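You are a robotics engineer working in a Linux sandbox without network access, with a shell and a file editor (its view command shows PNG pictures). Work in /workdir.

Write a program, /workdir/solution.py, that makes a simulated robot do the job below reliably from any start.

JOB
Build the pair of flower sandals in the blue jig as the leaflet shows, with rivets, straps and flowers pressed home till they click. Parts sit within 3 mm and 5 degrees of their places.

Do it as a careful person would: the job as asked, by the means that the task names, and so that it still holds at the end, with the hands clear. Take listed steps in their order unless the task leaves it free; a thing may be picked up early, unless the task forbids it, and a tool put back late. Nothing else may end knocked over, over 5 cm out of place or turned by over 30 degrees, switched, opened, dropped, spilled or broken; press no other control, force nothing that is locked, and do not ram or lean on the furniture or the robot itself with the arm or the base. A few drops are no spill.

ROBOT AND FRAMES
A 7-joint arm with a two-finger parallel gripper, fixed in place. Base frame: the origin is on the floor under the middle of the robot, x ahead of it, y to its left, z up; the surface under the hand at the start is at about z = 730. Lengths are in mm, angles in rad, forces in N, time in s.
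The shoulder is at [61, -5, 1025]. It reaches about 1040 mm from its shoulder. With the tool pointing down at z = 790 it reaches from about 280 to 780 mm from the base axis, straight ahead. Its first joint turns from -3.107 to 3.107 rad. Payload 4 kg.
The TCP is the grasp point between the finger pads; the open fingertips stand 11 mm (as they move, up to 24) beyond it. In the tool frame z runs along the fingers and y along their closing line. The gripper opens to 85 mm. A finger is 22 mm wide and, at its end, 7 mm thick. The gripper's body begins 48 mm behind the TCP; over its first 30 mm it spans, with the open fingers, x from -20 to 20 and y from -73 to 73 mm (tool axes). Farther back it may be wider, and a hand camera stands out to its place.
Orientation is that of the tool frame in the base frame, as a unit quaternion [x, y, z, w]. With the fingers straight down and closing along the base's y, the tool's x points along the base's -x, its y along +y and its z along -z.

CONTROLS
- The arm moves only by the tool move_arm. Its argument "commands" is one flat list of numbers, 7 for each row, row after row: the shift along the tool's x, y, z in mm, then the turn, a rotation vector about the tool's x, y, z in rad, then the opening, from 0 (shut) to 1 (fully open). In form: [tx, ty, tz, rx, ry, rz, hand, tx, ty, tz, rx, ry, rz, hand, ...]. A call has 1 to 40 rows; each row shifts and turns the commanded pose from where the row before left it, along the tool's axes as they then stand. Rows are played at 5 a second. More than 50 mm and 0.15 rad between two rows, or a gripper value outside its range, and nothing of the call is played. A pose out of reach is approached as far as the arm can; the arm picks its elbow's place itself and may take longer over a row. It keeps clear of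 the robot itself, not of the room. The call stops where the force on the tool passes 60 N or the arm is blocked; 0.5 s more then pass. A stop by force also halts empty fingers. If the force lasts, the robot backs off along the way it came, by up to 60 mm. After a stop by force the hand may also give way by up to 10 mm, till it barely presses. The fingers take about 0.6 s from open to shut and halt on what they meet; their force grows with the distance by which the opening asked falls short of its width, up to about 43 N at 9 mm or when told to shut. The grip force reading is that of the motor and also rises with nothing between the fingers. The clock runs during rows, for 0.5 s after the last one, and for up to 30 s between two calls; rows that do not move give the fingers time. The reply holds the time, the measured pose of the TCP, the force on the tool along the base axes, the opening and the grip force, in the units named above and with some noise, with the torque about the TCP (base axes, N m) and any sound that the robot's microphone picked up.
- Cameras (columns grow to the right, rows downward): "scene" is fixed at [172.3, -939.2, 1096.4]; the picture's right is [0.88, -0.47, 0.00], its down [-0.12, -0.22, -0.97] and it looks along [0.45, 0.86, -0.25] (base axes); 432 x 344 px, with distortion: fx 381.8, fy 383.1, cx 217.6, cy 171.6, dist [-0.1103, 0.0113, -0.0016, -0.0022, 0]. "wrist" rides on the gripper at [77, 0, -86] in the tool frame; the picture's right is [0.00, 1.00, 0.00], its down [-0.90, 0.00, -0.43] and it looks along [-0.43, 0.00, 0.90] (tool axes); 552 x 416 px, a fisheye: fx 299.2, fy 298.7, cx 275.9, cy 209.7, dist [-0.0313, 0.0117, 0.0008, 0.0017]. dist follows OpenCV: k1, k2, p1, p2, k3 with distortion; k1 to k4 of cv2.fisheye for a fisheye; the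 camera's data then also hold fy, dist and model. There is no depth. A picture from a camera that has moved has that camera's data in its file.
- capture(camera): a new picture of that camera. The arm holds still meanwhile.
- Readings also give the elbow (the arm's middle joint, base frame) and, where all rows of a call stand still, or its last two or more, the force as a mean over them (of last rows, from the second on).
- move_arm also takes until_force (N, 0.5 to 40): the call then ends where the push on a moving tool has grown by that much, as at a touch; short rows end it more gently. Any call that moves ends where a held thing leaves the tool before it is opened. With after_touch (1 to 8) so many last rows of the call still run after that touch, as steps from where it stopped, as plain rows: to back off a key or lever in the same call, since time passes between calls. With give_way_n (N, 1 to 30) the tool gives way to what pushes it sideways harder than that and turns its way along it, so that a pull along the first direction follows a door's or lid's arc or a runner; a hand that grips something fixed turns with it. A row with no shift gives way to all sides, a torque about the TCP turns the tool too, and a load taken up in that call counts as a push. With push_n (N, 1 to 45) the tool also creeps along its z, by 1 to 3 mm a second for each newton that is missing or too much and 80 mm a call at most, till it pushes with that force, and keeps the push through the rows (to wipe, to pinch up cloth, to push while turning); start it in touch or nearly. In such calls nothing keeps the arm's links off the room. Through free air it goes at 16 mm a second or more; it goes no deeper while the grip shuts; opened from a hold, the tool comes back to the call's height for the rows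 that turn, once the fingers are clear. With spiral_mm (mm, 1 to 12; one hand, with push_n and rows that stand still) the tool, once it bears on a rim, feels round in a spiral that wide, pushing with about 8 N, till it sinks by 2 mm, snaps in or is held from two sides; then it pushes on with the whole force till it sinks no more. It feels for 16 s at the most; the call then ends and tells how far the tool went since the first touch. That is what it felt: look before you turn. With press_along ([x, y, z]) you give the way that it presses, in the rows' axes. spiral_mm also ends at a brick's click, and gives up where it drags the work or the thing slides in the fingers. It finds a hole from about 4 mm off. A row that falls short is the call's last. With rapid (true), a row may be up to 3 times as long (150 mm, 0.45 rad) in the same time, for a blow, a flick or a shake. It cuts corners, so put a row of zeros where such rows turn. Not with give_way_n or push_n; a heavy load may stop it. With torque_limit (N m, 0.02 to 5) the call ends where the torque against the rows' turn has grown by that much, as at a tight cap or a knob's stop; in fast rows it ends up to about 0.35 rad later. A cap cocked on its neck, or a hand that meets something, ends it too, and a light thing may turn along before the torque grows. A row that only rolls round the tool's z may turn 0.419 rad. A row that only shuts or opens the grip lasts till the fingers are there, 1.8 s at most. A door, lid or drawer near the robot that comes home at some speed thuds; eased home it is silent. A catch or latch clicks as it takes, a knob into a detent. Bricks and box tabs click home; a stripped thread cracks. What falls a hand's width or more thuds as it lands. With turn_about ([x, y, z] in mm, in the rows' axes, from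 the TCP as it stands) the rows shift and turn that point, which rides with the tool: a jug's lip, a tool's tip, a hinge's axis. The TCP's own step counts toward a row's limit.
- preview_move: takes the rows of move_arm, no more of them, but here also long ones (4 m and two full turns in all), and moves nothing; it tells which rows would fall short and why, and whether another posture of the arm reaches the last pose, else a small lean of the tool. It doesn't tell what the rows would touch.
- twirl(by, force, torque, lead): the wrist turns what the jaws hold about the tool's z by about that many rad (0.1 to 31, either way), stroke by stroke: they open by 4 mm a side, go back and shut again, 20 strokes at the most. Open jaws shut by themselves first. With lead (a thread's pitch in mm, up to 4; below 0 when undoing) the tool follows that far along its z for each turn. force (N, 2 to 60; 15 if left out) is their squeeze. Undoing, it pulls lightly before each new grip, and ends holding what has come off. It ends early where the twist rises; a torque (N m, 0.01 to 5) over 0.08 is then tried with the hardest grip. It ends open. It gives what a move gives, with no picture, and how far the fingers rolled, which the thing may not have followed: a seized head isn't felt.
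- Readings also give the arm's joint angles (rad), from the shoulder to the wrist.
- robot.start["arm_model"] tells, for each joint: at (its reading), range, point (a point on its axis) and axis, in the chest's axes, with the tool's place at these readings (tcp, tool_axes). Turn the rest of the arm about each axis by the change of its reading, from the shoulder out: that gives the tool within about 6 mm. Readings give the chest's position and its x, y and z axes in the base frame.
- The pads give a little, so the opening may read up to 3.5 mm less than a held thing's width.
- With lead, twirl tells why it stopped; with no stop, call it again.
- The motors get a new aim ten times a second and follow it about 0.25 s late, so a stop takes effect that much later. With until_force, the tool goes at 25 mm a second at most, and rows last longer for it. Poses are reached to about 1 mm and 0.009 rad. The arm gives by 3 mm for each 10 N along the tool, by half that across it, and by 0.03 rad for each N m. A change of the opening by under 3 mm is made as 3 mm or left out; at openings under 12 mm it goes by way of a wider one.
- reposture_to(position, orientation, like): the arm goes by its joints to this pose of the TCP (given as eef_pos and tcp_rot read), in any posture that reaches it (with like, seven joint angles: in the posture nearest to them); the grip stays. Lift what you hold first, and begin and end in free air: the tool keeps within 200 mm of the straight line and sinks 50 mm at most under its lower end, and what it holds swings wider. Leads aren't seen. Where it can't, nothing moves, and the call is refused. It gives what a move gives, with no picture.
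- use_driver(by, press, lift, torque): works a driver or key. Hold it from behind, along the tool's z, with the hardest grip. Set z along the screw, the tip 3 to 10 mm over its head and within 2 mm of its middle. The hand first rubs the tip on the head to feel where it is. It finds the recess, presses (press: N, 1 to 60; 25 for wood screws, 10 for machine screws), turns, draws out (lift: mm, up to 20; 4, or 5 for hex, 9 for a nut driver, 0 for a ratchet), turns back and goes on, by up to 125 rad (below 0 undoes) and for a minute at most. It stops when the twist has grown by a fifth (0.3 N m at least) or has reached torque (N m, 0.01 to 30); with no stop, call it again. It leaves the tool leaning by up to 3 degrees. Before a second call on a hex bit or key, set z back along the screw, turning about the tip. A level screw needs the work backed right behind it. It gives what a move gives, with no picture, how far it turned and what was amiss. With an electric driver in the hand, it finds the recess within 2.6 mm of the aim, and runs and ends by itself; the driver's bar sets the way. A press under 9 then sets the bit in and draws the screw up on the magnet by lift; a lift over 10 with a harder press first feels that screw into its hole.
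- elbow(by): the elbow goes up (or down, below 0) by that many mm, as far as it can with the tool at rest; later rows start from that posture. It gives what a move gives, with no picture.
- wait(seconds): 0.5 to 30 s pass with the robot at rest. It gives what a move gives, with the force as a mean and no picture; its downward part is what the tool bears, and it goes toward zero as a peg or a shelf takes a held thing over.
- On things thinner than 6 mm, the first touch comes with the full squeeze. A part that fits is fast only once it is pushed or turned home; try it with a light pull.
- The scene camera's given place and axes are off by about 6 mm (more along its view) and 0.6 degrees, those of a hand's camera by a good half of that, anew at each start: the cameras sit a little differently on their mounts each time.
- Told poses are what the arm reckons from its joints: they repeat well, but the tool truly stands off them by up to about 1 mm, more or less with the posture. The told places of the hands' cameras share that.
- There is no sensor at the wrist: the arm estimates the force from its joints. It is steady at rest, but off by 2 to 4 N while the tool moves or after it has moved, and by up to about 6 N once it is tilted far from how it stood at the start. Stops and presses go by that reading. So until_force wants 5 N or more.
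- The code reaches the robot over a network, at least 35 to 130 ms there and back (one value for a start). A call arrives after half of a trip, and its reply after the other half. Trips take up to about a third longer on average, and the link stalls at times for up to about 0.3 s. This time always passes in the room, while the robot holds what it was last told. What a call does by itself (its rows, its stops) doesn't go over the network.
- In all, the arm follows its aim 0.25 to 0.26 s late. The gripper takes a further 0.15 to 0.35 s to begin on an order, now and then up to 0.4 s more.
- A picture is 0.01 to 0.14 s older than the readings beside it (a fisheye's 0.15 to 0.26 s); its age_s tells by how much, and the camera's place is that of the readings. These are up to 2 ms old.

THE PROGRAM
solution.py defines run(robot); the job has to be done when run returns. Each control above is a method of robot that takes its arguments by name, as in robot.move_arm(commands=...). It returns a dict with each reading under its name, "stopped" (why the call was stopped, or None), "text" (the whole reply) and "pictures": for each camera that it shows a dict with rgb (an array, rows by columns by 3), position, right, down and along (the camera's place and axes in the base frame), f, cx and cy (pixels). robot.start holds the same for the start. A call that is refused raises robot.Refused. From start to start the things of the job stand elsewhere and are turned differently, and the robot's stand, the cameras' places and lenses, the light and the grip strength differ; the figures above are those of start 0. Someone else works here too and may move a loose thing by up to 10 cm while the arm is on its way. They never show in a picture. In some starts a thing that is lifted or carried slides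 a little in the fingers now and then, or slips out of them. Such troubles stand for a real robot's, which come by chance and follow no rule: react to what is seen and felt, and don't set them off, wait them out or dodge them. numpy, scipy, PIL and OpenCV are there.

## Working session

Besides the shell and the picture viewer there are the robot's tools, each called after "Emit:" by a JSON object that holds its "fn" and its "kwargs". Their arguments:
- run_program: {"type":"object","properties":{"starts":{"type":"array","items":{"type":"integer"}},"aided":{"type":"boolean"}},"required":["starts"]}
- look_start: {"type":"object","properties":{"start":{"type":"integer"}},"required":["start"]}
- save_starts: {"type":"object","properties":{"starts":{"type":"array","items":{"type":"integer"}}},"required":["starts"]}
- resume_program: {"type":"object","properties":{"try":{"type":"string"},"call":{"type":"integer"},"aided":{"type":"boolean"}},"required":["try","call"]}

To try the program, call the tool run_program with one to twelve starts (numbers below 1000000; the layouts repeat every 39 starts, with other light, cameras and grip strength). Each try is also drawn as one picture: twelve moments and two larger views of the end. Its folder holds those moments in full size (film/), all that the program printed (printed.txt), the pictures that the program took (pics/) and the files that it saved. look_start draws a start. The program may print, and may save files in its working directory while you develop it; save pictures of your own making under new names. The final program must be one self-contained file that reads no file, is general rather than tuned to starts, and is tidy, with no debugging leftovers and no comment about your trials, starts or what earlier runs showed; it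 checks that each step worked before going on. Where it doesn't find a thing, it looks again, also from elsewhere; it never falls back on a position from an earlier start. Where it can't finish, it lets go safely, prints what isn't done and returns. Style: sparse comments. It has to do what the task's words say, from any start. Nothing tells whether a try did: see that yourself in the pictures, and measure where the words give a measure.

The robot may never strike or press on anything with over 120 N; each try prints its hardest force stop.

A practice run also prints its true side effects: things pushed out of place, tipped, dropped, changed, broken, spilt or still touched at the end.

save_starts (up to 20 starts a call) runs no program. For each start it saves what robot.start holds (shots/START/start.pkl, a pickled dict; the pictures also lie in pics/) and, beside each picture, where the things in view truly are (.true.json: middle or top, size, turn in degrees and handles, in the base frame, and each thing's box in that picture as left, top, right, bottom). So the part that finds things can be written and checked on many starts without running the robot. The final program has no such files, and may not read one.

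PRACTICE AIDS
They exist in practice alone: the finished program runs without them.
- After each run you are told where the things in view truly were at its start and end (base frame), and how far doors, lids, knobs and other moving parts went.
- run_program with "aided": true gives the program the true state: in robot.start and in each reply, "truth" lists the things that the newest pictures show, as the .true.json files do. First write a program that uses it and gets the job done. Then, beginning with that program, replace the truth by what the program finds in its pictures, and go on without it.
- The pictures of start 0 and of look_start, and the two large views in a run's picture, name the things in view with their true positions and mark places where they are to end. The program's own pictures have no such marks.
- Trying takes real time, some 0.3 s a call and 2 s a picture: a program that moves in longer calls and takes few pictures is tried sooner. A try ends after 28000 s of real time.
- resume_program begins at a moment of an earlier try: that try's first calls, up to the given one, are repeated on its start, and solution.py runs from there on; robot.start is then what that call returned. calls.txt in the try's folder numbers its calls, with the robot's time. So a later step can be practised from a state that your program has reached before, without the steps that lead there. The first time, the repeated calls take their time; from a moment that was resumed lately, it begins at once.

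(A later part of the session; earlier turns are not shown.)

```bash
cd /workdir && cat > /tmp/unused.py <<'E'
import ast,re,collections
s=open('/workdir/solution.py').read()
t=ast.parse(s)
words=collections.Counter(re.findall(r'[A-Za-z_]\w*',s))
for n in ast.walk(t):
    if isinstance(n,(ast.FunctionDef,ast.ClassDef)) and words[n.name]<2: print('unused def',n.name,n.lineno)
    if isinstance(n,(ast.Import,ast.ImportFrom)):
        for a in n.names:
            if words[a.asname or a.name]<2: print('unused import',a.name)
    if isinstance(n,ast.Attribute) and isinstance(n.ctx,ast.Store) and words[n.attr]<2: print('unused attr',n.attr,n.lineno)
for n in t.body:
    if isinstance(n,ast.Assign):
        for x in ast.walk(n):
            if isinstance(x,ast.Name) and isinstance(x.ctx,ast.Store) and words[x.id]<2: print('unused const',x.id)
for f in ast.walk(t):
    if isinstance(f,ast.FunctionDef):
        st={x.id for x in ast.walk(f) if isinstance(x,ast.Name) and isinstance(x.ctx,ast.Store)}|{a.arg for a in f.args.args}
        ld={x.id for x in ast.walk(f) if isinstance(x,ast.Name) and isinstance(x.ctx,ast.Load)}
        u=st-ld-{'_','self'}
        if u: print('unused local',f.name,u)
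print(max(map(len,s.split('\n'))))
E
python3 /tmp/unused.py; sed -n 80,620p solution.py
```

```text
unused def __str__ 1589
146
    return np.r_[B[:3, 3] - A[:3, 3], rotvec(B[:3, :3] @ A[:3, :3].T)]


def apart(A, B):
    d = gap(A, B)
    return np.linalg.norm(d[:3]), np.degrees(np.linalg.norm(d[3:]))


def heading(v):
    return np.degrees(np.arctan2(v[1], v[0]))


def tilt(T):
    return np.degrees(np.arccos(np.clip(T[2, 2], -1, 1)))


def bearing(degrees):
    return np.array([np.cos(np.radians(degrees)), np.sin(np.radians(degrees)), 0.0])


# ---------------------------------------------------------------- meshes

class Mesh:
    """Triangles, with points along the edges that can show in a picture; tint is what sets its colour apart."""

    def __init__(self, solids, spacing=2.0, marks=(), tint=None, only_marks=False):
        self.tint = tint
        verts, tris, edges, count = [], [], [], 0
        for rings, caps in solids:
            rings = np.asarray(rings, float)
            n, m = rings.shape[:2]
            index = count + np.arange(n * m).reshape(n, m)
            verts += [rings.reshape(-1, 3), rings[[0, -1]].mean(1)]
            count += n * m + 2
            faces = [(index[i, j], index[i, (j + 1) % m], index[i + 1, (j + 1) % m], index[i + 1, j])
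                     for i in range(n - 1) for j in range(m)]
            if caps:
                faces += [(index[0, (j + 1) % m], index[0, j], count - 2) for j in range(m)]
                faces += [(index[-1, j], index[-1, (j + 1) % m], count - 1) for j in range(m)]
            V = np.vstack(verts)
            sides = {}
            for f in faces:
                normal = unit(cross(V[f[2]] - V[f[0]], V[f[-1]] - V[f[1]]) if len(f) == 4
                              else cross(V[f[1]] - V[f[0]], V[f[2]] - V[f[0]]))
                tris += [(f[0], f[k], f[k + 1]) for k in range(1, len(f) - 1)]
                for a, b in zip(f, f[1:] + f[:1]):
                    sides.setdefault((min(a, b), max(a, b)), []).append((a, b, normal))
            edges += [(*s[0], s[1][2]) for s in sides.values() if len(s) == 2 and s[0][2] @ s[1][2] < 0.9999]
        edges = [] if only_marks else edges
        for loop in marks:
            loop = np.asarray(loop, float)
            verts.append(loop)
            for j in range(len(loop)):
                a, b = (j + 1) % len(loop), j
                edges.append((count + a, count + b, EZ, unit(cross(loop[b] - loop[a], -EZ))))
            count += len(loop)
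        self.V, self.tris, self.spacing = np.vstack(verts), np.array(tris), spacing
        a, b, n1, n2 = (np.array(c) for c in zip(*edges))
        length = np.linalg.norm(self.V[b] - self.V[a], axis=1)
        reps = np.maximum(1, np.round(length / spacing)).astype(int)
        pick = np.repeat(np.arange(len(a)), reps)
        self.a, self.b, self.n1, self.n2 = a[pick], b[pick], n1[pick], n2[pick]
        self.along = np.concatenate([(np.arange(r) + 0.5) / r for r in reps])[:, None]
        self.weight = np.minimum(1, (length / reps)[pick] / spacing)
        self.sharp = np.sum(self.n1 * self.n2, 1) < 0.5
        self.P = self.V[self.a] * (1 - self.along) + self.V[self.b] * self.along
        self.tangent = unit(self.V[self.b] - self.V[self.a])
        self.centre = (self.V.min(0) + self.V.max(0)) / 2
        self.radius = np.linalg.norm(self.V - self.centre, axis=1).max()

    def surface(self):
        """Points spread over the faces, about one to the square millimetre."""
        A, B, C = (self.V[self.tris[:, k]] for k in range(3))
        total = np.cumsum(np.linalg.norm(cross(B - A, C - A), axis=1) / 2)
        n = np.arange(int(total[-1]))
        face = np.searchsorted(total, n)
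        u, v = np.sqrt(n * 0.7548777 % 1)[:, None], (n * 0.5698403 % 1)[:, None]
        return np.vstack([A[face] * (1 - u) + u * (B[face] * v + C[face] * (1 - v)), self.P])

    def narrowed(self, share):
        mesh, scale = copy.copy(self), np.array([1, share, 1])
        mesh.V, mesh.P, mesh.tangent = self.V * scale, self.P * scale, unit(self.tangent * scale)
        mesh.n1, mesh.n2 = unit(self.n1 / scale), unit(self.n2 / scale)
        return mesh

    def hides(self, eye, P, slack=0.6):
        """Which of the points lie behind the mesh as seen from eye, all in its own frame."""
        A, B, C = (self.V[self.tris[:, k]] - eye for k in range(3))
        N = cross(B - A, C - A)
        depth = np.sum(N * A, 1)
        front = depth < 0
        A, B, C, N, depth = A[front], B[front], C[front], N[front], depth[front]
        D = P - eye
        D = (D * (1 - slack / np.linalg.norm(D, axis=1, keepdims=True))).T
        inside = (cross(A, B) @ D <= 0) & (cross(B, C) @ D <= 0) & (cross(C, A) @ D <= 0)
        return np.any(inside & (N @ D < depth[:, None]), 0)

    def edges_from(self, eye):
        """Indices of the edge points seen from eye, and for each whether its first face shows."""
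        D = unit(eye - self.P)
        f1, f2 = np.sum(D * self.n1, 1), np.sum(D * self.n2, 1)
        index = np.flatnonzero((f1 * f2 < 0) | (self.sharp & (f1 + f2 > 0)))
        index = index[~self.hides(eye, self.P[index])]
        return index, f1[index], f2[index]

    def brighter_side(self, index, f1, f2, up):
        """+1 where the first face should be the brighter side of an edge, -1 for the second, 0 if unclear."""
        lit = [np.where(f > 0.1, np.maximum(n[index] @ up, 0), 0) for f, n in ((f1, self.n1), (f2, self.n2))]
        return np.where(np.abs(lit[0] - lit[1]) > 0.45, np.sign(lit[0] - lit[1]), 0)


def ring(xy, z):
    return np.c_[xy, np.full(len(xy), z)]


def circle(radius, at=(0, 0), n=20):
    t = np.arange(n) * 2 * np.pi / n
    return np.c_[np.cos(t), np.sin(t)] * radius + at


def rectangle(x, y, length, width):
    return np.array([[1, -1], [1, 1], [-1, 1], [-1, -1]]) * (length / 2, width / 2) + (x, y)


def prism(xy, z0, z1):
    return [ring(xy, z0), ring(xy, z1)], True


def lathe(profile, at=(0, 0), n=20):
    return [ring(circle(r, at, n), z) for r, z in profile], True


def smooth(points, n, closed=True):
    points = np.asarray(points, float)
    if closed:
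        points = np.vstack([points, points[:1]])
    s = np.r_[0, np.cumsum(np.linalg.norm(np.diff(points, axis=0), axis=1))]
    curve = CubicSpline(s, points, bc_type='periodic' if closed else 'natural')
    return curve(np.linspace(0, s[-1], n, endpoint=not closed))


def normals(xy, closed=True):
    t = unit(np.roll(xy, -1, 0) - np.roll(xy, 1, 0) if closed else np.gradient(xy, axis=0))
    return np.c_[t[:, 1], -t[:, 0]]


def mirrored(xy, side):
    return xy if side > 0 else (xy * (1, -1))[::-1]


# ---------------------------------------------------------------- pictures

class View:
    """A picture of the hand camera, with the tool's pose at that moment."""

    def __init__(self, picture, lens, opening):
        self.lens = lens
        self.focal = np.array([picture['f'], picture['fy']])
        self.centre = np.array([picture['cx'], picture['cy']])
        self.dist = np.asarray(picture['dist'], float)
        self.tool = lens.told(picture) @ inv(lens.mount)
        self.opening = opening
        self.rgb = cv2.GaussianBlur(np.asarray(picture['rgb'], np.float32), (0, 0), 0.6)
        self.size = np.array(self.rgb.shape[1::-1])
        self.free = self._free_of_hand()

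    @property
    def camera(self):
        return self.tool @ self.lens.mount @ self.lens.error

    def _pixels(self, C):
        r = np.hypot(C[..., 0], C[..., 1]) + 1e-9
        t = np.arctan2(r, C[..., 2])
        k, t2 = self.dist, t * t
        scale = t * (1 + t2 * (k[0] + t2 * (k[1] + t2 * (k[2] + t2 * k[3])))) / r
        return C[..., :2] * scale[..., None] * self.focal + self.centre

    def project(self, P):
        return self._pixels(apply(inv(self.camera), P))

    def _free_of_hand(self):
        """For each pixel: 0 shows nothing, 1 only what is between the fingers, 2 anything."""
        free = np.zeros(self.size[::-1], np.uint8)
        cv2.circle(free, tuple(int(c) for c in self.centre), int(1.02 * self.focal[0]), 2, -1)
        to_camera = inv(self.lens.mount @ self.lens.error)
        for box, level in hand_outline(self.opening):
            corners = self._pixels(apply(to_camera, box))
            cv2.fillConvexPoly(free, cv2.convexHull(np.round(corners).astype(np.int32)), level)
        return cv2.erode(free, np.ones((5, 5), np.uint8), borderValue=0)

    def shows(self, uv, level=2):
        u, v = np.moveaxis(np.clip(np.round(uv), 0, self.size - 1).astype(int), -1, 0)
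        return self.free[v, u] >= level

    def level(self, P):
        Q = apply(inv(self.tool), P)
        between = (np.abs(Q[:, 1]) < self.opening / 2 + 0.5) & (Q[:, 0] > -13) & (Q[:, 2] < fingertip(self.opening) + 12)
        return np.where(between, 1, 2)

    @property
    def eye(self):
        return self.camera[:3, 3]

    def sample(self, uv):
        flat = uv.reshape(-1, 2).astype(np.float32)
        n = len(flat)
        flat = np.vstack([flat, np.zeros((-n % 512 + 512, 2), np.float32)]).reshape(-1, 512, 2)
        out = cv2.remap(self.rgb, flat, None, cv2.INTER_LINEAR, borderMode=cv2.BORDER_REPLICATE)
        return out.reshape(-1, 3)[:n].reshape(*uv.shape[:-1], 3)


class Lens:
    """Where the hand camera sits on the tool: as told, and the error found by calibration."""

    def __init__(self, start):
        tool = pose(start['eef_pos'], Rotation.from_quat(start['tcp_rot']).as_matrix())
        self.mount = inv(tool) @ self.told(start['pictures']['wrist'])
        self.error = np.eye(4)

    @staticmethod
    def told(picture):
        axes = np.array([picture['right'], picture['down'], picture['along']], float).T
        return pose(picture['position'], Rotation.from_matrix(axes).as_matrix())


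def box_points(x, y, z, n=4):
    return np.array(list(itertools.product(*(np.linspace(*r, n) for r in (x, y, z)))))


def fingertip(opening):
    """How far the fingertips stand beyond the TCP."""
    return np.interp(opening, [0, 8.4, 21.3, 42.1, 64, 85.3], [24, 24, 23.4, 21.2, 17.2, 11])


def hand_outline(opening):
    h, tip = opening / 2, fingertip(opening)
    boxes = []
    for s in (1, -1):
        boxes += [(box_points((-11, 11), (s * h, s * (h + 7.5)), (tip - 38, tip - 1)), 1),
                  (box_points((-8, 8), (s * (h + 6), s * (h + 14)), (tip - 45, tip - 7)), 1),
                  (box_points((-13, 13), (s * h, s * (h + 21)), (tip - 70, tip - 42)), 1),
                  (np.vstack([box_points((-13, 13), (s * (h + 12), s * (h + 31)), (tip - 60, tip - 48)),
                              box_points((-13, 13), (s * 14, s * (h / 2 + 50)), (-78, -68))]), 1)]
    return boxes + [(box_points((-20, 20), (-38, 38), (-78, -60), 7), 0)]


# ---------------------------------------------------------------- fitting edges

class Sight:
    """The edge points of a posed mesh that one view shows."""

    def __init__(self, view, mesh, T, screens=()):
        eye = apply(inv(T), view.eye)
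        index, f1, f2 = mesh.edges_from(eye)
        P = apply(T, mesh.P[index])
        level = view.level(P)
        keep = view.shows(view.project(P), level)
        for other, U in screens:
            keep &= ~other.hides(apply(inv(U), view.eye), apply(inv(U), P))
        self.share = mesh.weight[index][keep].sum() / max(mesh.weight[index].sum(), 1e-6)
        self.view, self.mesh, self.index, self.level = view, mesh, index[keep], level[keep, None]
        self.lit = mesh.brighter_side(index, f1, f2, T[2, :3])[keep, None]
        self.tinted = np.where((f1 * f2 < 0)[keep, None], np.sign(f1)[keep, None], self.lit)
        ray = unit(eye - mesh.P[self.index])
        self.weight = mesh.weight[self.index] * np.linalg.norm(cross(ray, mesh.tangent[self.index]), axis=1)

    def _lay(self, T):
        """Places, pixels, pixel normals (away from the first face) and their gradients."""
        P = apply(T, self.mesh.P[self.index])
        uv = self.view.project(P[None] + 0.1 * np.vstack([np.zeros(3), np.eye(3)])[:, None])
        J = (uv[1:] - uv[0]) / 0.1
        t = unit(np.einsum('knc,nk->nc', J, self.mesh.tangent[self.index] @ T[:3, :3].T))
        n = np.c_[-t[:, 1], t[:, 0]]
        return P, uv[0], n, np.einsum('knc,nc->nk', J, n)

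    def _profile(self, uv, n, reach):
        """Edge strength (0 to 1) and raw slope across each point, every half pixel."""
        steps = np.arange(-2 * reach - 2, 2 * reach + 3) / 2
        spots = uv[:, None] + steps[None, :, None] * n[:, None]
        side = 0.8 * np.c_[n[:, 1], -n[:, 0]][:, None]
        colour = (self.view.sample(spots + side) + self.view.sample(spots - side)) / 2
        change = colour[:, 4:] - colour[:, :-4]
        slope = np.linalg.norm(change, axis=2)
        level = np.linalg.norm(colour[:, 4:] + colour[:, :-4], axis=2) / 2
        contrast = slope / (0.1 * np.minimum(level, 220) + 7)
        white = np.maximum(colour[:, 4:, 2], colour[:, :-4, 2]) > 190
        wrong_way = ((change[..., 0] + change[..., 2]) * self.lit > 0) & ~white
        strength = contrast ** 2 / (1 + contrast ** 2) * np.where(wrong_way, 0.3, 1)
        if self.mesh.tint is not None:
            hue = np.log(colour + 15) @ self.mesh.tint
            fade = np.maximum((hue[:, :-4] - hue[:, 4:]) * self.tinted / 0.1, 0)
            strength = np.maximum(strength, fade ** 2 / (1 + fade ** 2))
        return strength * self.view.shows(spots[:, 2:-2], self.level), slope, steps[2:-2]

    def measure(self, T, sigma):
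        P, uv, n, grad = self._lay(T)
        strength, slope, steps = self._profile(uv, n, int(np.ceil(2.5 * sigma + 1)))
        a, b, c = slope[:, :-2], slope[:, 1:-1], slope[:, 2:]
        offset = steps[1:-1] + 0.25 * np.clip((a - c) / np.minimum(a - 2 * b + c, -1e-6), -1, 1)
        merit = strength[:, 1:-1] * ((b >= a) & (b > c)) * np.exp(-0.5 * (offset / sigma) ** 2)
        best = merit.argmax(1)
        rows = np.arange(len(best))
        return P, grad, offset[rows, best], merit[rows, best]


class Fit:
    """Refines the pose T of a mesh against views; spread is how far it may lie from T (mm, rad).

    A riding pose is in the tool's frame. The score is the share of the expected outline that is there;
    weakest is that share among the edges of the direction for which it is least."""
    DIRECTIONS = np.array([bearing(a) for a in range(0, 180, 15)])

    def __init__(self, mesh, T, views, spread, sigmas=(4, 3, 2, 1.5, 1.2, 1), prior=None, screens=(), riding=False):
        prior = T if prior is None else prior
        stiff = np.diag(1 / np.asarray(spread, float) ** 2) if np.ndim(spread) == 1 else np.linalg.inv(spread)
        frames = [v.tool if riding else np.eye(4) for v in views]
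        sights, self.info = [], np.zeros((6, 6))
        for k, sigma in enumerate(sigmas):
            if k % 2 == 0:
                sights = [(Sight(v, mesh, F @ T, screens), F) for v, F in zip(views, frames)]
                sights = [(s, F) for s, F in sights if len(s.index) > 3]
            for _ in range(2):
                self.info, pull = np.zeros((6, 6)), stiff @ gap(T, prior)
                for sight, F in sights:
                    P, grad, offset, merit = sight.measure(F @ T, sigma)
                    grad, P = grad @ F[:3, :3], apply(inv(F), P)
                    J = np.c_[grad, cross(P - T[:3, 3], grad)]
                    w = merit * sight.weight / sigma ** 2
                    self.info += J.T @ (J * w[:, None])
                    pull += J.T @ (w * offset)
                T = nudge(T, np.linalg.solve(self.info + stiff, pull))
        there, total = np.zeros(13), np.full(13, 1e-6)
        for sight, F in sights:
            _, grad, _, merit = sight.measure(F @ T, 1.2)
            weights = sight.weight[:, None] * np.c_[np.ones(len(grad)), (unit(grad) @ self.DIRECTIONS.T) ** 4]
            there, total = there + merit @ weights, total + weights.sum(0)
        self.pose = T
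        self.score, self.weakest = there[0] / total[0], np.min(there / total)
        self.share = max([s.share for s, _ in sights], default=0)
        self.length = total[0] * mesh.spacing / max(sum(s.share for s, _ in sights), 0.3)


# ---------------------------------------------------------------- searching

class Template:
    """The edges that a mesh resting as given shows from above, with the direction in which they brighten."""

    def __init__(self, mesh, rest, symmetry=360, count=70):
        self.mesh, self.rest = mesh, rest
        index, f1, f2 = mesh.edges_from(apply(inv(self.rest), (0, 0, 400)))
        lit = mesh.brighter_side(index, f1, f2, rest[2, :3])
        tangent = mesh.tangent[index] @ rest[:3, :3].T
        weight = mesh.weight[index] * np.hypot(tangent[:, 0], tangent[:, 1]) * np.abs(lit)
        total = np.cumsum(weight)
        count = min(count, int(total[-1]))
        pick = np.searchsorted(total, (np.arange(count) + 0.5) * total[-1] / count)
        self.points = apply(self.rest, mesh.P[index[pick]])
        self.angles = np.arctan2(tangent[pick, 1], tangent[pick, 0]) + lit[pick] * np.pi / 2
        self.yaws = np.linspace(0, symmetry, int(np.ceil(np.radians(symmetry) * mesh.radius / 5)), endpoint=False)


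class Relief:
    """Edge strength by direction on level planes, averaged over views: the planes that things reach stay sharp."""
    BINS, STEP = 16, 4.0

    def __init__(self, views, low, high, cell=2.0):
        self.views, self.low, self.cell = views, np.asarray(low, float), cell
        x, y = (np.arange(a, b, cell) for a, b in zip(low, high))
        self.xy = np.stack(np.meshgrid(x, y, indexing='ij'), -1)
        self.layers = {}

    def layer(self, z):
        k = int(round(z / self.STEP))
        if k not in self.layers:
            P = np.dstack([self.xy, np.full(self.xy.shape[:2], k * self.STEP)])
            total, weights = np.zeros((self.BINS, *P.shape[:2]), np.float32), np.zeros(P.shape[:2], np.float32)
            for view in self.views:
                uv, ray = view.project(P), view.eye - P
                far = np.linalg.norm(ray, axis=2)
                weight = ndimage.minimum_filter(view.shows(uv), 3) * (np.maximum(ray[..., 2], 0) / far) ** 4 * (200 / far) ** 2
                if weight.any():
                    box = ndimage.find_objects((weight > 0).astype(np.uint8))[0]
                    sharp = view.focal[0] / np.min(far) * self.cell
                    total[(slice(None), *box)] += self._responses(view, uv[box], sharp) * weight[box].astype(np.float32)
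                    weights += weight
            self.layers[k] = (total / (weights + 0.02) * 255).astype(np.uint8)
        return self.layers[k]

    def _responses(self, view, uv, pixels):
        red = cv2.GaussianBlur(np.ascontiguousarray(view.rgb[..., 0]), (0, 0), 0.25 * pixels)
        level = np.log(cv2.remap(red, uv.astype(np.float32), None, cv2.INTER_LINEAR) + 25)
        gx, gy = cv2.Sobel(level, -1, 0, 1) / 4, cv2.Sobel(level, -1, 1, 0) / 4
        square = gx * gx + gy * gy + 1e-9
        strength, size = square / (square + 0.15 ** 2), np.sqrt(square)
        out = []
        for angle in np.arange(self.BINS) * 2 * np.pi / self.BINS:
            along = np.maximum((gx * float(np.cos(angle)) + gy * float(np.sin(angle))) / size, 0) ** 2
            response = strength * along * along
            out.append(cv2.addWeighted(cv2.dilate(response, np.ones((3, 3))), 0.6, response, 0.4, 0))
        return np.array(out)

    def _scan(self, template, floor, box, yaws):
        """The best match of the template at each cell of the box, and the yaw that gives it."""
        start, stop = np.array([(b.start, b.stop) for b in box]).T
        best, turned = 0, np.zeros(stop - start, np.float32)
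        for yaw in yaws:
            P = apply(turn(EZ, yaw), template.points)
            bins = np.round((template.angles + np.radians(yaw)) * self.BINS / (2 * np.pi)).astype(int) % self.BINS
            steps = np.round(P[:, :2] / self.cell).astype(int)
            total = np.zeros(stop - start, np.uint16)
            for (i, j), (k, m), z, b in zip((start + steps).tolist(), (stop + steps).tolist(), P[:, 2], bins):
                source = self.layer(floor + z)[b, max(i, 0):max(k, 0), max(j, 0):max(m, 0)]
                i, j = max(-i, 0), max(-j, 0)
                total[i:i + source.shape[0], j:j + source.shape[1]] += source
            turned[total > best] = yaw
            best = np.maximum(best, total)
        return best / (255 * len(template.points)), turned

    def matches(self, template, floor, allowed, least, most, yaws=None):
        """The best separate matches among the allowed cells, as (strength, pose)."""
        if not allowed.any():
            return []
        box = ndimage.find_objects(allowed.astype(np.uint8))[0]
        strength, turned = self._scan(template, floor, box, template.yaws if yaws is None else yaws)
        strength *= allowed[box]
        size = int(0.6 * template.mesh.radius / self.cell) * 2 + 1
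        peaks = np.argwhere((strength >= ndimage.maximum_filter(strength, size)) & (strength > least))
        peaks = sorted(map(tuple, peaks), key=lambda p: -strength[p])[:most]
        return [(strength[p], shift(*self.xy[box][p], floor) @ turn(EZ, turned[p]) @ template.rest) for p in peaks]
# ---------------------------------------------------------------- the kit
# Part frames: x toward the toe, y to the left, z up, origin underneath. Side is +1 left, -1 right.

SOLE = np.array([
    (-62.9, 0.8), (-59.9, -11.1), (-50.4, -19.0), (-38.6, -22.6), (-26.3, -23.3), (-14.0, -21.2), (-1.8, -21.2),
    (9.8, -25.8), (21.4, -29.7), (33.8, -30.6), (46.0, -29.0), (57.9, -25.5), (67.2, -17.6), (69.8, -5.4),
    (66.0, 6.2), (57.3, 15.1), (47.3, 22.3), (36.3, 27.8), (24.2, 30.2), (11.9, 28.7), (-0.2, 26.1),
    (-12.4, 24.6), (-24.8, 24.5), (-37.1, 23.1), (-48.9, 19.6), (-59.0, 12.4)])
RIM = np.array([
    (-65.6, 35.1), (-52.5, 24.8), (-36.2, 21.0), (-19.7, 19.1), (-3.0, 17.2), (13.6, 14.9), (30.2, 14.1),
    (46.8, 16.1), (62.0, 23.2), (68.8, 38.0), (64.9, 54.1), (52.9, 65.8), (38.7, 74.7), (22.8, 79.2),
    (6.1, 78.0), (-10.5, 75.8), (-27.1, 74.1), (-43.6, 71.5), (-59.1, 65.2), (-68.1, 51.6)])
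POCKET = (-3.2, 46.8)
POST = 36.8
LAYER = 8.0
# x, y, half the distance between the two slots, their length
SLOTS = {'heel strap': (-32.9, 0.0, 17.2, 12.9), 'instep strap': (-3.0, 2.0, 17.2, 14.8),
         'toe strap': (30.9, -1.6, 22.9, 16.8)}
# The fixed things, from the middle of the jig's top.
JIG_TOP = 753.0
BOARD_Z, BENCH_Z = -14.0, -23.0
BOARD = (-256, 120, 442)
BLOCK = (-141.5, 370)
PEG = (-200.2, 55)
YELLOW, PINK = np.array([1, 0, -1]), np.array([1, -1, 0])


def sole_mesh(kind, side):
    solids, holes = [prism(mirrored(smooth(SOLE, 64), side), 0, LAYER)], []
    for x, top in ((-POST, 32), (POST, 28)):
        if kind == 'outsole':
            solids.append(lathe([(4, LAYER), (4, top - 1.5), (3, top)], (x, 0), 12))
        else:
            holes.append(circle(4.45, (x, 0), 12))
    if kind == 'footbed':
        holes += [rectangle(x, side * y + s * half, length, 4) for x, y, half, length in SLOTS.values() for s in (1, -1)]
    return Mesh(solids, 2.5, [ring(hole, LAYER) for hole in holes])


def midsole_face(side):
    """From close by, the yellow face inside its teal border is what stands out."""
    outline = mirrored(smooth(SOLE, 64), side)
    face = [(outline - 1.85 * normals(outline))[::-1], circle(4.75, (-POST, 0), 16), circle(4.75, (POST, 0), 16)]
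    return Mesh([prism(outline, 0, LAYER)], 2.0, [ring(loop, LAYER) for loop in face], YELLOW, only_marks=True)


def jig_mesh():
    solids = [prism(rectangle(0, 0, 173.7, 193.1), BOARD_Z, 0)]
    for side in (1, -1):
        inner = mirrored(smooth(RIM, 56), side)
        outer = inner + 2.7 * normals(inner)
        solids.append(([ring(outer, 0), ring(outer, 4.3), ring(inner, 4.3), ring(inner, 0)], False))
    return Mesh(solids, 3.0)


def band(path, low, high, order):
    n = 1.68 * normals(path, False)
    corners = [np.c_[path + s * n, edge] for s, edge in ((-1, low), (-1, high), (1, high), (1, low))]
    return np.stack(corners, 1)[..., order], True


def tabs(half, width, height):
    return [([ring(rectangle(0, s * half, width - 1.4, 2.4), 0), ring(rectangle(0, s * half, width, 3.36), 1.5),
              ring(rectangle(0, s * half, width, 3.36), height)], True) for s in (1, -1)]


def arch_mesh(profile, tab, widths, extra=(), tint=None):
    profile = np.array(profile)
    path = smooth(np.vstack([profile, profile[-2::-1] * (-1, 1)]), 23, False)
    width = np.interp(path[:, 1], (8, path[:, 1].max()), widths)
    return Mesh([band(path, -width / 2, width / 2, [2, 0, 1]), *tabs(profile[0, 0], tab, 8), *extra], tint=tint)


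def heel_mesh():
    profile = np.array([(6, 17.25), (-1, 17.25), (-7.9, 17.0), (-14.9, 15.2), (-21.9, 10.0), (-25.7, 0)])
    path = smooth(np.vstack([profile, profile[-2::-1] * (1, -1)]), 21, False)
    return Mesh([band(path, np.full(21, 26.0), np.full(21, 39.5), [0, 1, 2]), *tabs(17.25, 11.6, 26)])


def flower_mesh():
    star = circle(1, n=24) * np.tile([13.8, 11.7, 9.9, 11.7], 6)[:, None]
    hub, heart = prism(circle(4.5, n=12), 0, 3.5), lathe([(4.7, 9.3), (4.2, 10.8), (2, 12)], n=12)
    return Mesh([hub, prism(star, 3.5, 9.3), heart], 1.5, tint=YELLOW)


JIG = jig_mesh()
MESHES = {(kind, side): sole_mesh(kind, side) for kind in ('outsole', 'midsole', 'footbed') for side in (1, -1)}
MESHES.update({(kind, 0): mesh for kind, mesh in {
    'cushion': Mesh([prism(circle(14.5, n=28), 0, 4)], 2.5, [ring(circle(4.6, n=12), 4)], PINK),
    'rivet': Mesh([lathe([(4.2, 5), (4.2, 0), (7.7, 0), (7.7, 6.2), (5, 7.4), (2, 8)])], 1.5, tint=YELLOW),
    'heel strap': heel_mesh(),
    'instep strap': arch_mesh([(17.25, 8), (17.1, 15), (16, 26), (12.8, 36.9), (7.3, 43.3), (0, 44.6)], 14.1, (13.5, 16.3)),
    'toe strap': arch_mesh([(22.9, 8), (22.5, 14), (20.3, 21.9), (15.2, 28.1), (7.9, 31), (0, 31.7)], 15.8, (15, 19),
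                           [lathe([(2, 33.4), (2, 37.5)], n=8)], PINK),
    'flower': flower_mesh()}.items()})
CLOSE_UPS = {**MESHES, **{('midsole', side): midsole_face(side) for side in (1, -1)}}


@dataclasses.dataclass
class Kind:
    """What is known about a sort of part."""
    count: int
    patches: list           # where the pads may take it: x, half length, z low, z high
    entry: float            # the height over its seat at which it meets the work
    press: tuple            # the height and the opening of the fingertips that press it home
    short: float = 1.5      # the height over its seat at which it is let go
    rests: tuple = (0,)     # how it can lie: degrees tilted back about y
    turns: int = 1          # how many turns about z look alike; 0 if round
    squash: float = 0.0     # how much narrower it gets in the grip
    clicks: bool = True
    clasped: bool = False   # it has no top to press on, and is pushed home in the grip
```

```bash
cd /workdir && sed -n 620,1120p solution.py
```

```text
    clasped: bool = False   # it has no top to press on, and is pushed home in the grip
    width: float = None
    least_score: float = 0.5
    spins: tuple = (0,)     # the degrees by which it may have rolled between the fingers


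SOLE_PATCHES = [(-12, 6, 0, 8), (-28, 6, 0, 8), (27, 6, 0, 8)]
KINDS = {
    'outsole': Kind(1, SOLE_PATCHES, 4.3, (LAYER, 0), 3, squash=11, clicks=False),
    'midsole': Kind(1, SOLE_PATCHES, 24, (LAYER, 0), squash=6, clicks=False),
    'footbed': Kind(1, SOLE_PATCHES, 16, (LAYER, 0), clicks=False),
    'cushion': Kind(2, [(0, 1, 0, 4)], 8, (4, 14), 1.8, turns=0, clicks=False, width=29),
    'rivet': Kind(4, [(0, 1, 0, 6.5)], 4, (8, 0), turns=0, width=15.9),
    'heel strap': Kind(2, [(0, 5.5, 6, 36)], 8, (21, 50), rests=(50,), clasped=True, width=38.6, least_score=0.46),
    'instep strap': Kind(2, [(0, 6.5, 0, 18)], 8, (46.3, 0), rests=(86, -86, 0), turns=2, width=37.6, least_score=0.43),
    'toe strap': Kind(2, [(0, 7, 0, 15)], 8, (37.5, 0), rests=(86, -86, 0), turns=2, width=49.1, least_score=0.43),
    'flower': Kind(2, [(0, 1, 3.5, 9.3)], 4.1, (12, 0), turns=6, width=24.8, spins=(0, 12, -12, 24, -24))}


def grounded(mesh, T):
    """The mesh turned as in T, with its middle over the origin and its lowest point at that level."""
    return shift(*-apply(T, mesh.centre)[:2], -apply(T, mesh.V)[:, 2].min()) @ T


class Part:
    def __init__(self, key, T, score=0.0, evidence=0.0):
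        self.key, self.pose, self.score, self.evidence = key, T, score, evidence
        self.name, self.kind, self.mesh, self.close_up = key[0], KINDS[key[0]], MESHES[key], CLOSE_UPS[key]
        self.inspected = self.retried = False

    @property
    def centre(self):
        return apply(self.pose, self.mesh.centre)

    def turned(self, w):
        """Its pose after the turn w about its middle."""
        return shift(*self.centre) @ pose(R=rotation(w)) @ shift(*-self.centre) @ self.pose

    def nearby(self):
        return [self.turned(0.2 * axis) for axis in (EX, -EX, EY, -EY, EZ, -EZ)] + [shift(z=z) @ self.pose for z in (-7, 7)]

    def to_rest(self):
        """The least turn that lays it in one of the ways that it can lie."""
        up = max((self.pose[:3, :3] @ turn(EY, rest)[:3, 2] for rest in self.kind.rests), key=lambda v: v[2])
        return unit(cross(up, EZ) + 1e-9 * EX) * np.arccos(np.clip(up[2], -1, 1))

    def misfit(self, seat):
        """How far it is from the seat: sideways and upward in mm, tilted and turned in degrees."""
        T, turns = inv(seat) @ self.pose, self.kind.turns
        turned = ((heading(T[:3, 0]) * turns + 180) % 360 - 180) / max(turns, 1)
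        return np.hypot(T[0, 3], T[1, 3]), T[2, 3], tilt(T), abs(turned)

    def is_over(self, seat):
        aside, high, tilted, turned = self.misfit(seat)
        return aside < 3.2 and -4 < high < self.kind.entry + 2 and tilted < 9 and turned < 3.8
# ---------------------------------------------------------------- the arm

class Kinematics:
    def __init__(self, start):
        model = start['arm_model']
        chest = pose(start['chest position'], np.array(start['chest axes'], float).T)
        self.at, self.limits = np.array(model['at']), np.array(model['range'])
        self.points = apply(chest, model['point'])
        self.axes = unit(np.array(model['axis']) @ chest[:3, :3].T)
        self.tool = chest @ pose(model['tcp'], Rotation.from_matrix(np.array(model['tool_axes']).T).as_matrix())
        self.upright, points, _ = self.forward(np.zeros(7))
        self.shoulder = np.r_[points[0, :2], points[1, 2]]
        self.upper, self.fore = points[3, 2] - points[1, 2], points[5, 2] - points[3, 2]
        self.hand = self.upright[2, 3] - points[5, 2]

    def forward(self, q):
        R, t, points, axes = np.eye(3), np.zeros(3), [], []
        for point, axis, angle in zip(self.points, self.axes, q - self.at):
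            points.append(R @ point + t)
            axes.append(R @ axis)
            R = R @ rotation(axis * angle)
            t = points[-1] - R @ point
        return pose(t, R) @ self.tool, np.array(points), np.array(axes)

    def follow(self, T, q, margin=0.08):
        """The joints near q that reach T, or None."""
        for _ in range(25):
            now, points, axes = self.forward(q)
            error = gap(now, T) / [300, 300, 300, 1, 1, 1]
            if np.linalg.norm(error) < 5e-4:
                return q
            J = np.vstack([cross(axes, now[:3, 3] - points).T / 300, axes.T])
            step = J.T @ np.linalg.solve(J @ J.T + 2e-4 * np.eye(6), error)
            q = np.clip(q + step * min(1, 0.4 / np.abs(step).max()), self.limits[:, 0] + margin, self.limits[:, 1] - margin)
        return None

    def postures(self, T):
        """For each of the poses T, an easy posture with the elbow up and its awkwardness (infinite: out of reach)."""
        w = T[:, :3, 3] - self.hand * T[:, :3, 2] - self.shoulder
        cosine = (np.sum(w * w, 1) - self.upper ** 2 - self.fore ** 2) / (2 * self.upper * self.fore)
        q3, q4 = np.broadcast_arrays(np.array([0, 0.4, -0.4, 0.8, -0.8])[:, None], np.arccos(np.clip(cosine, -1, 1)))
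        x, y, z = self.fore * np.sin(q4) * np.cos(q3), -self.fore * np.sin(q4) * np.sin(q3), self.upper + self.fore * np.cos(q4)
        q2 = np.arccos(np.clip(w[:, 2] / np.hypot(x, z), -1, 1)) - np.arctan2(x, z)
        q1 = np.arctan2(w[:, 1], w[:, 0]) - np.arctan2(y, x * np.cos(q2) + z * np.sin(q2))
        arm = rotations(EZ, q1) @ rotations(EY, q2) @ rotations(-EZ, q3) @ rotations(EY, q4)
        rest = arm.swapaxes(-1, -2) @ (T[:, :3, :3] @ self.upright[:3, :3].T)
        bend = np.arccos(np.clip(rest[..., 2, 2], -1, 1))
        q = np.concatenate([np.stack([q1, q2, q3, q4, -np.arctan2(s * rest[..., 1, 2], s * rest[..., 0, 2]), s * bend,
                                      -np.arctan2(s * rest[..., 2, 1], -s * rest[..., 2, 0])], -1) for s in (1, -1)])
        size = np.abs(q)
        cost = (size[..., 2] + 4 * np.maximum(0, 0.35 - size[..., 5]) + 4 * np.maximum(0, size[..., 5] - 1.7)
                + 20 * np.maximum(0, size[..., 6] - 2.45) ** 2 + 0.5 * np.maximum(0, size[..., 4] - 1.2)
                + 4 * np.maximum(0, 0.55 - q[..., 3]) + 5 * np.maximum(0, q[..., 3] - 2.2))
        cost[np.any(size > [2.2, 2.0, 1, 2.44, 1.9, 1.92, 2.95], -1) | (cosine > 0.972)] = np.inf
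        best, rows = cost.argmin(0), np.arange(len(T))
        return q[best, rows], cost[best, rows]


class Arm:
    OPEN = 85.3

    def __init__(self, robot):
        self.robot = robot
        self.kin = Kinematics(robot.start)
        self.lens = Lens(robot.start)
        self.reading = robot.start
        self.aim = self.tool
        self.asked = self.opening
        self.snaps, self.slipped = 0, False

    @property
    def tool(self):
        return pose(self.reading['eef_pos'], Rotation.from_quat(self.reading['tcp_rot']).as_matrix())

    @property
    def joints(self):
        return np.array(self.reading['joint angles'], float)

    @property
    def opening(self):
        return float(self.reading['gripper_width'])

    @property
    def force(self):
        return np.array(self.reading['force'], float)

    @property
    def squeeze(self):
        return float(self.reading['gripper_force'])

    def _play(self, poses, **options):
        rows, before = [], self.aim
        for T in poses:
            step = inv(before) @ T
            rows += [*step[:3, 3], *rotvec(step[:3, :3]), float(np.clip(self.asked / self.OPEN, 0, 1))]
            before = T
        self.reading = self.robot.move_arm(commands=[float(x) for x in rows], **options)
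        text = self.reading['text']
        heard = ' '.join(line for line in text.splitlines() if line.startswith('heard'))
        self.snaps += heard.count('snap') - heard.count('pop')
        self.slipped |= 'left the tool' in text
        whole = not self.reading['stopped'] and 'out of reach' not in text
        self.aim = before if whole and 'push_n' not in options else self.tool
        mm, degrees = apart(self.aim, self.tool)
        if (mm > 2 or degrees > 1.5) and np.linalg.norm(self.force) < 2.5:
            self.aim = self.tool
        return whole

    def run(self, targets, step=48.0, **options):
        """Straight lines through the targets. False if the arm stopped on the way."""
        poses, before = [], self.aim
        for T in targets:
            d = gap(before, T)
            n = int(np.ceil(max(np.linalg.norm(d[:3]) / step, np.linalg.norm(d[3:]) / 0.145, 1e-6)))
            poses += [nudge(before, d * (k + 1) / n) for k in range(n)]
            before = T
        return all(self._play(poses[k:k + 40], **options) for k in range(0, len(poses), 40))

    def rest(self, rows=2, **options):
        return self._play([self.aim] * rows, **options)

    def grip(self, opening):
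        self.asked = opening
        self.rest(1)
        return self.opening

    def settle(self, T, within=0.35, tries=6):
        """Comes to T as closely as the joints' steps allow."""
        self.run([T], 15)
        for k in range(tries):
            d = gap(self.tool, T)
            if np.hypot(d[0], d[1]) < within + 0.03 * k and abs(d[2]) < 0.6:
                break
            self.aim = nudge(self.aim, np.r_[-0.6 * d[:3], 0, 0, 0])
            self.run([T])

    def rise(self, height, step=25.0):
        return self.run([shift(z=height) @ self.aim], step)

    def reposture(self, T, q):
        try:
            self.reading = self.robot.reposture_to(
                position=T[:3, 3].tolist(), orientation=Rotation.from_matrix(T[:3, :3]).as_quat().tolist(), like=q.tolist())
        except self.robot.Refused:
            return False
        self.aim = self.tool
        return not self.reading['stopped']

    def look(self):
        self.rest(1)
        return View(self.robot.capture(camera='wrist')['pictures']['wrist'], self.lens, self.opening)


def hand_pose(p, yaw, pitch=0.0):
    """The tool pointing down at p with its camera toward yaw; pitch raises the camera."""
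    return shift(*p) @ turn(EZ, yaw) @ turn(EY, -pitch) @ turn(EX, 180)


# ---------------------------------------------------------------- the bench

class Table:
    """The fixed things, the jig and the parts, and the heights that they make up."""
    LOW, HIGH = np.array([-480, -720]), np.array([320, 720])

    def __init__(self, jig):
        self.origin, self.jig = jig[:3, 3].copy(), jig
        self.loose, self.fitted, self.mistakes = [], [], []
        self.board, self.bench = self.origin[2] + BOARD_Z, self.origin[2] + BENCH_Z
        x, y = np.meshgrid(*(np.arange(a, b) for a, b in zip(self.LOW, self.HIGH)), indexing='ij')
        z = np.where((x >= BOARD[0]) & (x <= BOARD[1] + 12) & (abs(y) <= BOARD[2]), BOARD_Z, BENCH_Z)
        self.ground = (z + self.origin[2]).astype(np.float32)
        z[(x >= BOARD[1] - 1) & (z == BOARD_Z)] += 16
        z[(abs(x - BLOCK[0]) < 5) & (abs(abs(y) - BLOCK[1]) < 9)] += 26
        z[np.hypot(x - PEG[0], abs(y) - PEG[1]) < 10.5] += 8
        z[np.hypot(x - PEG[0], abs(y) - PEG[1]) < 4] += 5
        z += np.clip((x - 148) * 3.5, 0, np.where(abs(y) < 380, 330, 70))
        z[y > 595], z[y < -590] = 500, 0
        self.fixed = (z + self.origin[2]).astype(np.float32)

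    def cell(self, P):
        ij = np.clip(P[..., :2] - (self.origin[:2] + self.LOW - 0.5), 0, self.HIGH - self.LOW - 1).astype(np.int32)
        return ij[..., 0], ij[..., 1]

    def paint(self, heights, mesh, T):
        P = apply(T, mesh.surface)
        P = P[np.argsort(P[:, 2])]
        heights[self.cell(P)] = np.maximum(heights[self.cell(P)], P[:, 2])

    def heights(self, base, without=None):
        heights = base.copy()
        self.paint(heights, JIG, self.jig)
        for part in self.loose + self.fitted:
            if part is not without:
                self.paint(heights, part.mesh, part.pose)
        return heights

    def even_under(self, P):
        levels = self.ground[self.cell(P[:, None] + 2 * np.vstack([np.eye(3)[:2], -np.eye(3)[:2]]))]
        return np.ptp(levels) < 1

    def lies_flat(self, part, within=0.12):
        return self.even_under(apply(part.pose, part.mesh.V)) and np.linalg.norm(part.to_rest()) < within

    def screens(self, place, without=None):
        """The parts that may hide something at the place."""
        return [(p.mesh, p.pose) for p in self.loose + self.fitted
                if p is not without and np.linalg.norm(p.centre - place) < p.mesh.radius + 70]

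    def move_jig(self, jig):
        for part in self.fitted:
            part.pose = jig @ inv(self.jig) @ part.pose
        self.jig = jig

    def missing(self, key, found=()):
        return sum(p.key == key for p in (*self.loose, *self.fitted, *found)) < KINDS[key[0]].count

    def has_twin(self, part, found=()):
        return any(p.key == part.key and np.linalg.norm(p.centre - part.centre) < max(9, 0.6 * part.mesh.radius)
                   for p in (*self.loose, *self.fitted, *found))

    def mistaken(self, part):
        """Whether a closer look has too often not found such a part at this place."""
        return sum(p.key == part.key and np.linalg.norm(p.centre - part.centre) < 6 for p in self.mistakes) > (4 if part.score > 0.62 else 1)


@functools.cache
def hand_points():
    """Points on the hand as (place, share of the half width, share of the gap, share of the fingertip), fingers first."""
    def grid(xs, ys, zs):
        return list(itertools.product(xs, ys, zs))

    fingers, body = [], []
    for s in (1, -1):
        for out in (0, 1 / 3, 2 / 3, 1):
            fingers += [(x, s * 7.5 * out, z, s, s * out, 1) for x, _, z in
                        grid((-11, -5.5, 0, 5.5, 11), [0], [0]) + grid((-11, 11), [0], (-5, -11, -18, -25, -32, -39))]
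        fingers += [(x, s * y, z, s, s, 1) for x, _, z in grid((-8, -3, 3, 8), [0], (-7, -14, -22, -32)) for y in [min(14, 9.5 - z / 4)]]
        fingers += [(x, s * y, z, s, s, 1) for x, y, z in grid((-14, -7, 0, 7, 14), (0, 7, 14, 21), [-42])]
        body += [(x, s * y, z, s, s, 1) for x, y, z in grid((-14, 0, 14), (0, 13, 27), [-54])]
        body += [(x, s * y, z, s / 2, s / 2, 0) for x, y, z in grid((-18, 0, 18), (0, 16, 32, 48), (-48, -62, -76))]
    fixed = [(*xy, z) for z in np.arange(-74, -330, -17) for xy in circle(43, n=16)]
    fixed += grid((55, 70, 85, 100), (-16, 0, 16), (-78, -98, -118)) + grid((55, 70, 86), np.linspace(-45, 45, 7), (-142, -160, -178, -196))
    return np.array(fingers + body + [(*p, 0, 0, 0) for p in fixed], np.float32), len(fingers)


class Room:
    """Tests poses of the hand and of parts against the heights."""

    def __init__(self, table, without=None):
        self.table, self.heights = table, table.heights(table.fixed, without)
        self.near = cv2.dilate(self.heights, np.ones((3, 3), np.uint8))
        self.wide = cv2.dilate(self.heights, cv2.getStructuringElement(cv2.MORPH_ELLIPSE, (19, 19)))

    def hand(self, T, width, gap, roomy=False):
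        """How high the hand clears things at each pose T, while it closes by gap a side to width."""
        table, n = hand_points()
        width = np.broadcast_to(width, len(T)).astype(np.float32)
        P = np.repeat(table[None, :, :3], len(T), 0)
        P[..., 1] += width[:, None] / 2 * table[:, 3] + gap * table[:, 4]
        P[..., 2] += fingertip(width)[:, None] * table[:, 5]
        P = P @ T[:, :3, :3].swapaxes(1, 2).astype(np.float32) + T[:, None, :3, 3].astype(np.float32)
        fingers = P[:, :n, 2] - (self.wide if roomy else self.near)[self.table.cell(P[:, :n])]
        return np.minimum(fingers.min(1), (P[:, n:, 2] - self.wide[self.table.cell(P[:, n:])]).min(1) - 4)

    def part(self, mesh, T):
        """How high a part clears things at each pose T."""
        P = mesh.surface[::len(mesh.surface) // 400 + 1] @ T[..., :3, :3].swapaxes(-1, -2) + T[..., None, :3, 3]
        return np.min(P[..., 2] - self.wide[self.table.cell(P)], -1)

    def spots(self, radius, near, shoulder, count):
        """Bare places on the board, within easy reach."""
        table = self.table
        bare = cv2.distanceTransform((np.abs(self.heights - table.board) < 0.5).astype(np.uint8), cv2.DIST_L2, 5)[::5, ::5]
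        xy = np.stack(np.meshgrid(*(np.arange(a, b, 5) for a, b in zip(table.LOW, table.HIGH)), indexing='ij'), -1) + table.origin[:2]
        reach = np.linalg.norm(xy - shoulder[:2], axis=2)
        merit = (np.minimum(bare - radius, 55) - 0.03 * np.linalg.norm(xy - near[:2], axis=2)
                 - 0.25 * np.maximum(np.abs(reach - 520) - 40, 0))
        merit[bare < 0.5 * radius + 12] = -np.inf
        found = []
        while len(found) < count and np.isfinite(merit.max()):
            found.append(xy[np.unravel_index(merit.argmax(), merit.shape)])
            merit[np.linalg.norm(xy - found[-1], axis=2) < 90] = -np.inf
        return found


# ---------------------------------------------------------------- finding things

NO_COLOUR = (0, -1)


def find_jig(view, low, high, cell, yaws=(0,)):
    """The jig as one view shows it, or None."""
    relief = Relief([view], low, high, cell)
    matches = relief.matches(Template(JIG, np.eye(4), count=150), JIG_TOP, np.ones(relief.xy.shape[:2], bool), 0.15, 3, yaws)
    fits = [Fit(JIG, T, [view], [6, 6, 8, 0.015, 0.015, 0.03], (6, 5, 4, 3, 2, 1.5, 1.2, 1)) for _, T in matches]
    best = max(fits, key=lambda f: f.score, default=None)
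    return best if best and best.score > 0.42 and best.share > 0.5 else None


def calibrate(lens, views, jig):
    """Finds the lens's error from views of the jig, whose height is known; returns the jig's pose."""
    place = jig[:3, 3]
    seen = [(v, f) for v in views if (f := find_jig(v, place[:2] - 125, place[:2] + 125, 2, [heading(jig[:3, 0])]))]
    if len(seen) < 4:
        return None
    x = np.r_[np.zeros(6), place, heading(jig[:3, 0])]
    for _ in range(3):
        terms = []
        for view, found in seen:
            doubt = 3 * np.linalg.inv(found.info + 1e-6 * np.eye(6)) + np.diag([0.3, 0.3, 0.3, 0.002, 0.002, 0.002]) ** 2
            terms.append((view.tool @ lens.mount, inv(view.camera) @ found.pose, np.linalg.cholesky(np.linalg.inv(doubt)).T))

        def residuals(x):
            error, J = nudge(np.eye(4), x[:6]), shift(*x[6:9]) @ turn(EZ, x[9])
            misses = [root @ gap(J, told @ error @ local) for told, local, root in terms]
            return np.concatenate([*misses, x[:6] / [5, 5, 6, 0.006, 0.006, 0.006], [(x[8] - place[2]) / 0.1]])

        x = least_squares(residuals, x, loss='soft_l1', f_scale=2, x_scale='jac').x
        lens.error, jig = nudge(np.eye(4), x[:6]), shift(*x[6:9]) @ turn(EZ, x[9])
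        seen = [(v, Fit(JIG, jig, [v], [2, 2, 2, 0.01, 0.01, 0.01], (3, 2, 1.2, 1))) for v, _ in seen]
    return jig if np.median([f.score for _, f in seen]) > 0.45 else None


def best_views(views, p, count=3):
    """The views that show the point p best."""
    around = p + 12 * np.vstack([np.eye(3)[:2], -np.eye(3)[:2]])
    merit = [v.shows(v.project(around)).mean() * unit(v.eye - p)[2] / np.linalg.norm(v.eye - p) for v in views]
    order = np.argsort(merit)[::-1][:count]
    return [views[k] for k in order if merit[k] > 0.4 * merit[order[0]]]


def colour_of(mesh, T, views):
    """The green and blue shares, against red, of the part's upper faces; glare only raises them."""
    A, B, C = (apply(T, mesh.V[mesh.tris[:, k]]) for k in range(3))
    area, P = cross(B - A, C - A)[:, 2], (A + B + C) / 3
    total = np.cumsum(np.maximum(area, 0))
    P = P[np.searchsorted(total, (np.arange(40) + 0.5) / 40 * total[-1])]
    shares = []
    for view in views:
        uv = view.project(P)
        keep = view.shows(uv) & ~mesh.hides(apply(inv(T), view.eye), apply(inv(T), P))
        if keep.sum() > 8:
            rgb = view.sample(uv[keep]) + 1
            shares.append(np.median(rgb[:, 1:] / rgb[:, :1], axis=0))
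    return np.min(shares, axis=0) if shares else NO_COLOUR


def colour_fits(name, green, blue):
    yellow = green - blue
    if name in ('cushion', 'toe strap'):
        return green < 0.82 and yellow < 0.15
    if name in ('outsole', 'instep strap'):
        return green > 0.76 and blue > 0.52 and yellow < 0.3
    return green > 0.55 and yellow > {'rivet': 0.25, 'midsole': 0.2, 'heel strap': 0}.get(name, 0.1)


@functools.cache
def templates(key, thorough):
    """The part as it usually lies and, if thorough, in all other ways."""
    mesh, kind = MESHES[key], KINDS[key[0]]
    tilts = [(rest, 0) for rest in kind.rests if rest >= 0] + {'heel strap': [(0, 0)], 'flower': [(55, 0), (55, 30)]}.get(key[0], [])
    if thorough and key[1]:
        tilts += [(14, spin) for spin in (0, 90, 180, 270)] + [(28, 90), (28, 270)]
    elif thorough:
        tilts += [(back, spin) for back in range(22, 181, 22) for spin in
                  np.linspace(0, 360 / (kind.turns or 360), int(14 * np.sin(np.radians(back)) / (kind.turns or 99)) + 1, endpoint=False)]
    return [Template(mesh, grounded(mesh, turn(EY, -back) @ turn(EZ, spin)), 360 if back else 360 / (kind.turns or 360),
                     100 if key[1] else 60) for back, spin in tilts]


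def judge(key, T, views, spread, sigmas=(3, 2, 1.5, 1.2), screens=(), off_colour=0.7):
    """The part fitted from T; its evidence is the length of outline found beyond what chance gives, weighed by colour."""
    mesh = MESHES[key]
    fit = Fit(mesh, T, views, spread, sigmas, screens=screens)
    green, blue = colour_of(mesh, fit.pose, views)
    trust = (fit.share > 0.35) * (1 if colour_fits(key[0], green, blue) else off_colour)
    overturned = tilt(fit.pose) > max(KINDS[key[0]].rests[0] + 35, 90)
    trust *= (0.9 if overturned else 1) * (0.8 if len(views) < 2 else 1)
    tone = {'outsole': 1.1 - green + blue, 'midsole': 0.55 + green - blue}.get(key[0], 1)
    return Part(key, fit.pose, trust * min(fit.score, fit.weakest + 0.11), (trust * fit.score - 0.35) * fit.length * tone)


def improved(table, part, judged):
    """The best fit that is reached by starting anew from nearby poses; lying flat is given up only for a clear gain."""
    best = part
    for _ in range(3):
        new = max(map(judged, best.nearby()), key=lambda p: p.score)
        if new.score < best.score + 0.015:
            break
        best = new
    return best if best.score > part.score + 0.1 * table.lies_flat(part) else part


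def refit(table, part, views):
    """The loose part as close views show it, or None if it isn't there."""
    screens = table.screens(part.centre, part)
    spread = [4, 4, 3, 0.15, 0.15, 0.15]
    seen = max((judge(part.key, part.pose, views, spread, (*wide, 3, 2, 1.5, 1.2, 1, 1), screens) for wide in ((), (7, 5))),
               key=lambda p: p.score)
    if seen.score > 0.3 and not (table.lies_flat(part) and table.lies_flat(seen)):
        seen = improved(table, seen, lambda T: judge(part.key, T, views, spread, (5, 4, 3, 2, 1.5, 1.2, 1, 1), screens))
    if table.lies_flat(seen, 0.25):
        T = seen.turned(seen.to_rest())
        above = apply(T, part.mesh.V)[:, 2].min() - table.ground[table.cell(seen.centre)]
        rests = abs(above) < 3
        spread = [2, 2, 0.1 if rests else 2, 0.002, 0.002, 0.05]
        level = judge(part.key, shift(z=-0.6 * above * rests) @ T, views, spread, (2, 1.5, 1.2, 1), screens)
        seen = level if level.score > seen.score - (0.08 if rests else 0.03) else seen
    last = Fit(part.mesh, seen.pose, views[-1:], spread, (1,), screens=screens)
    return seen if seen.score > part.kind.least_score and (last.score > 0.25 or last.share < 0.35) else None


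def spread_out(matches, each):
    """The poses of the best matches in each square of the bench."""
    counts = collections.Counter()
    for _, T in matches:
        square = tuple(T[:2, 3] // 90)
        counts[square] += 1
        if counts[square] <= each:
            yield T


def detect(table, views, low, high, keys, thorough):
    """The missing parts of the given kinds that the views show between two corners."""
    low, high = np.maximum(low, table.origin[:2] + (-275, -580)), np.minimum(high, table.origin[:2] + (140, 580))
    if not keys or np.any(high - low < 10):
        return []
    relief = Relief(views, low - 70, high + 70)
    inside = np.all((relief.xy >= low) & (relief.xy <= high), axis=2)
    taken = cv2.dilate(table.heights(table.ground), np.ones((3, 3), np.uint8))
    under = taken[table.cell(relief.xy)]
    taken = np.maximum(taken, cv2.erode(table.fixed, np.ones((5, 5), np.uint8)))
    on_board = np.abs(under - table.board) < 1
    floors = [(table.board, on_board), (table.board - 5, ndimage.minimum_filter(under, 9) < table.board - 1)]
    floors += [(z, np.abs(under - z - 1.5) < 3.6) for z in (table.board + LAYER, *(table.origin[2] + LAYER * np.arange(4)))]

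    def can_lie(mesh, T, slack):
        P = apply(T, mesh.surface[::len(mesh.surface) // 300 + 1])
        above = P[:, 2] - taken[table.cell(P)]
        return np.mean(above < -slack) < 0.2 and above.min() < slack + 2

    def judged(key, T):
        near = best_views(views, apply(T, MESHES[key].centre))
        spread = [4, 4, 4, 0.2, 0.2, 0.2] if thorough else [4, 4, 3, 0.1, 0.1, 0.2] if KINDS[key[0]].turns else [4, 4, 2, 0.03, 0.03, 0.01]
        part = judge(key, T, near, spread, off_colour=0.7 * bool(key[1])) if len(near) > thorough else None
        return part if part and can_lie(part.mesh, part.pose, 4) else Part(key, T)
```

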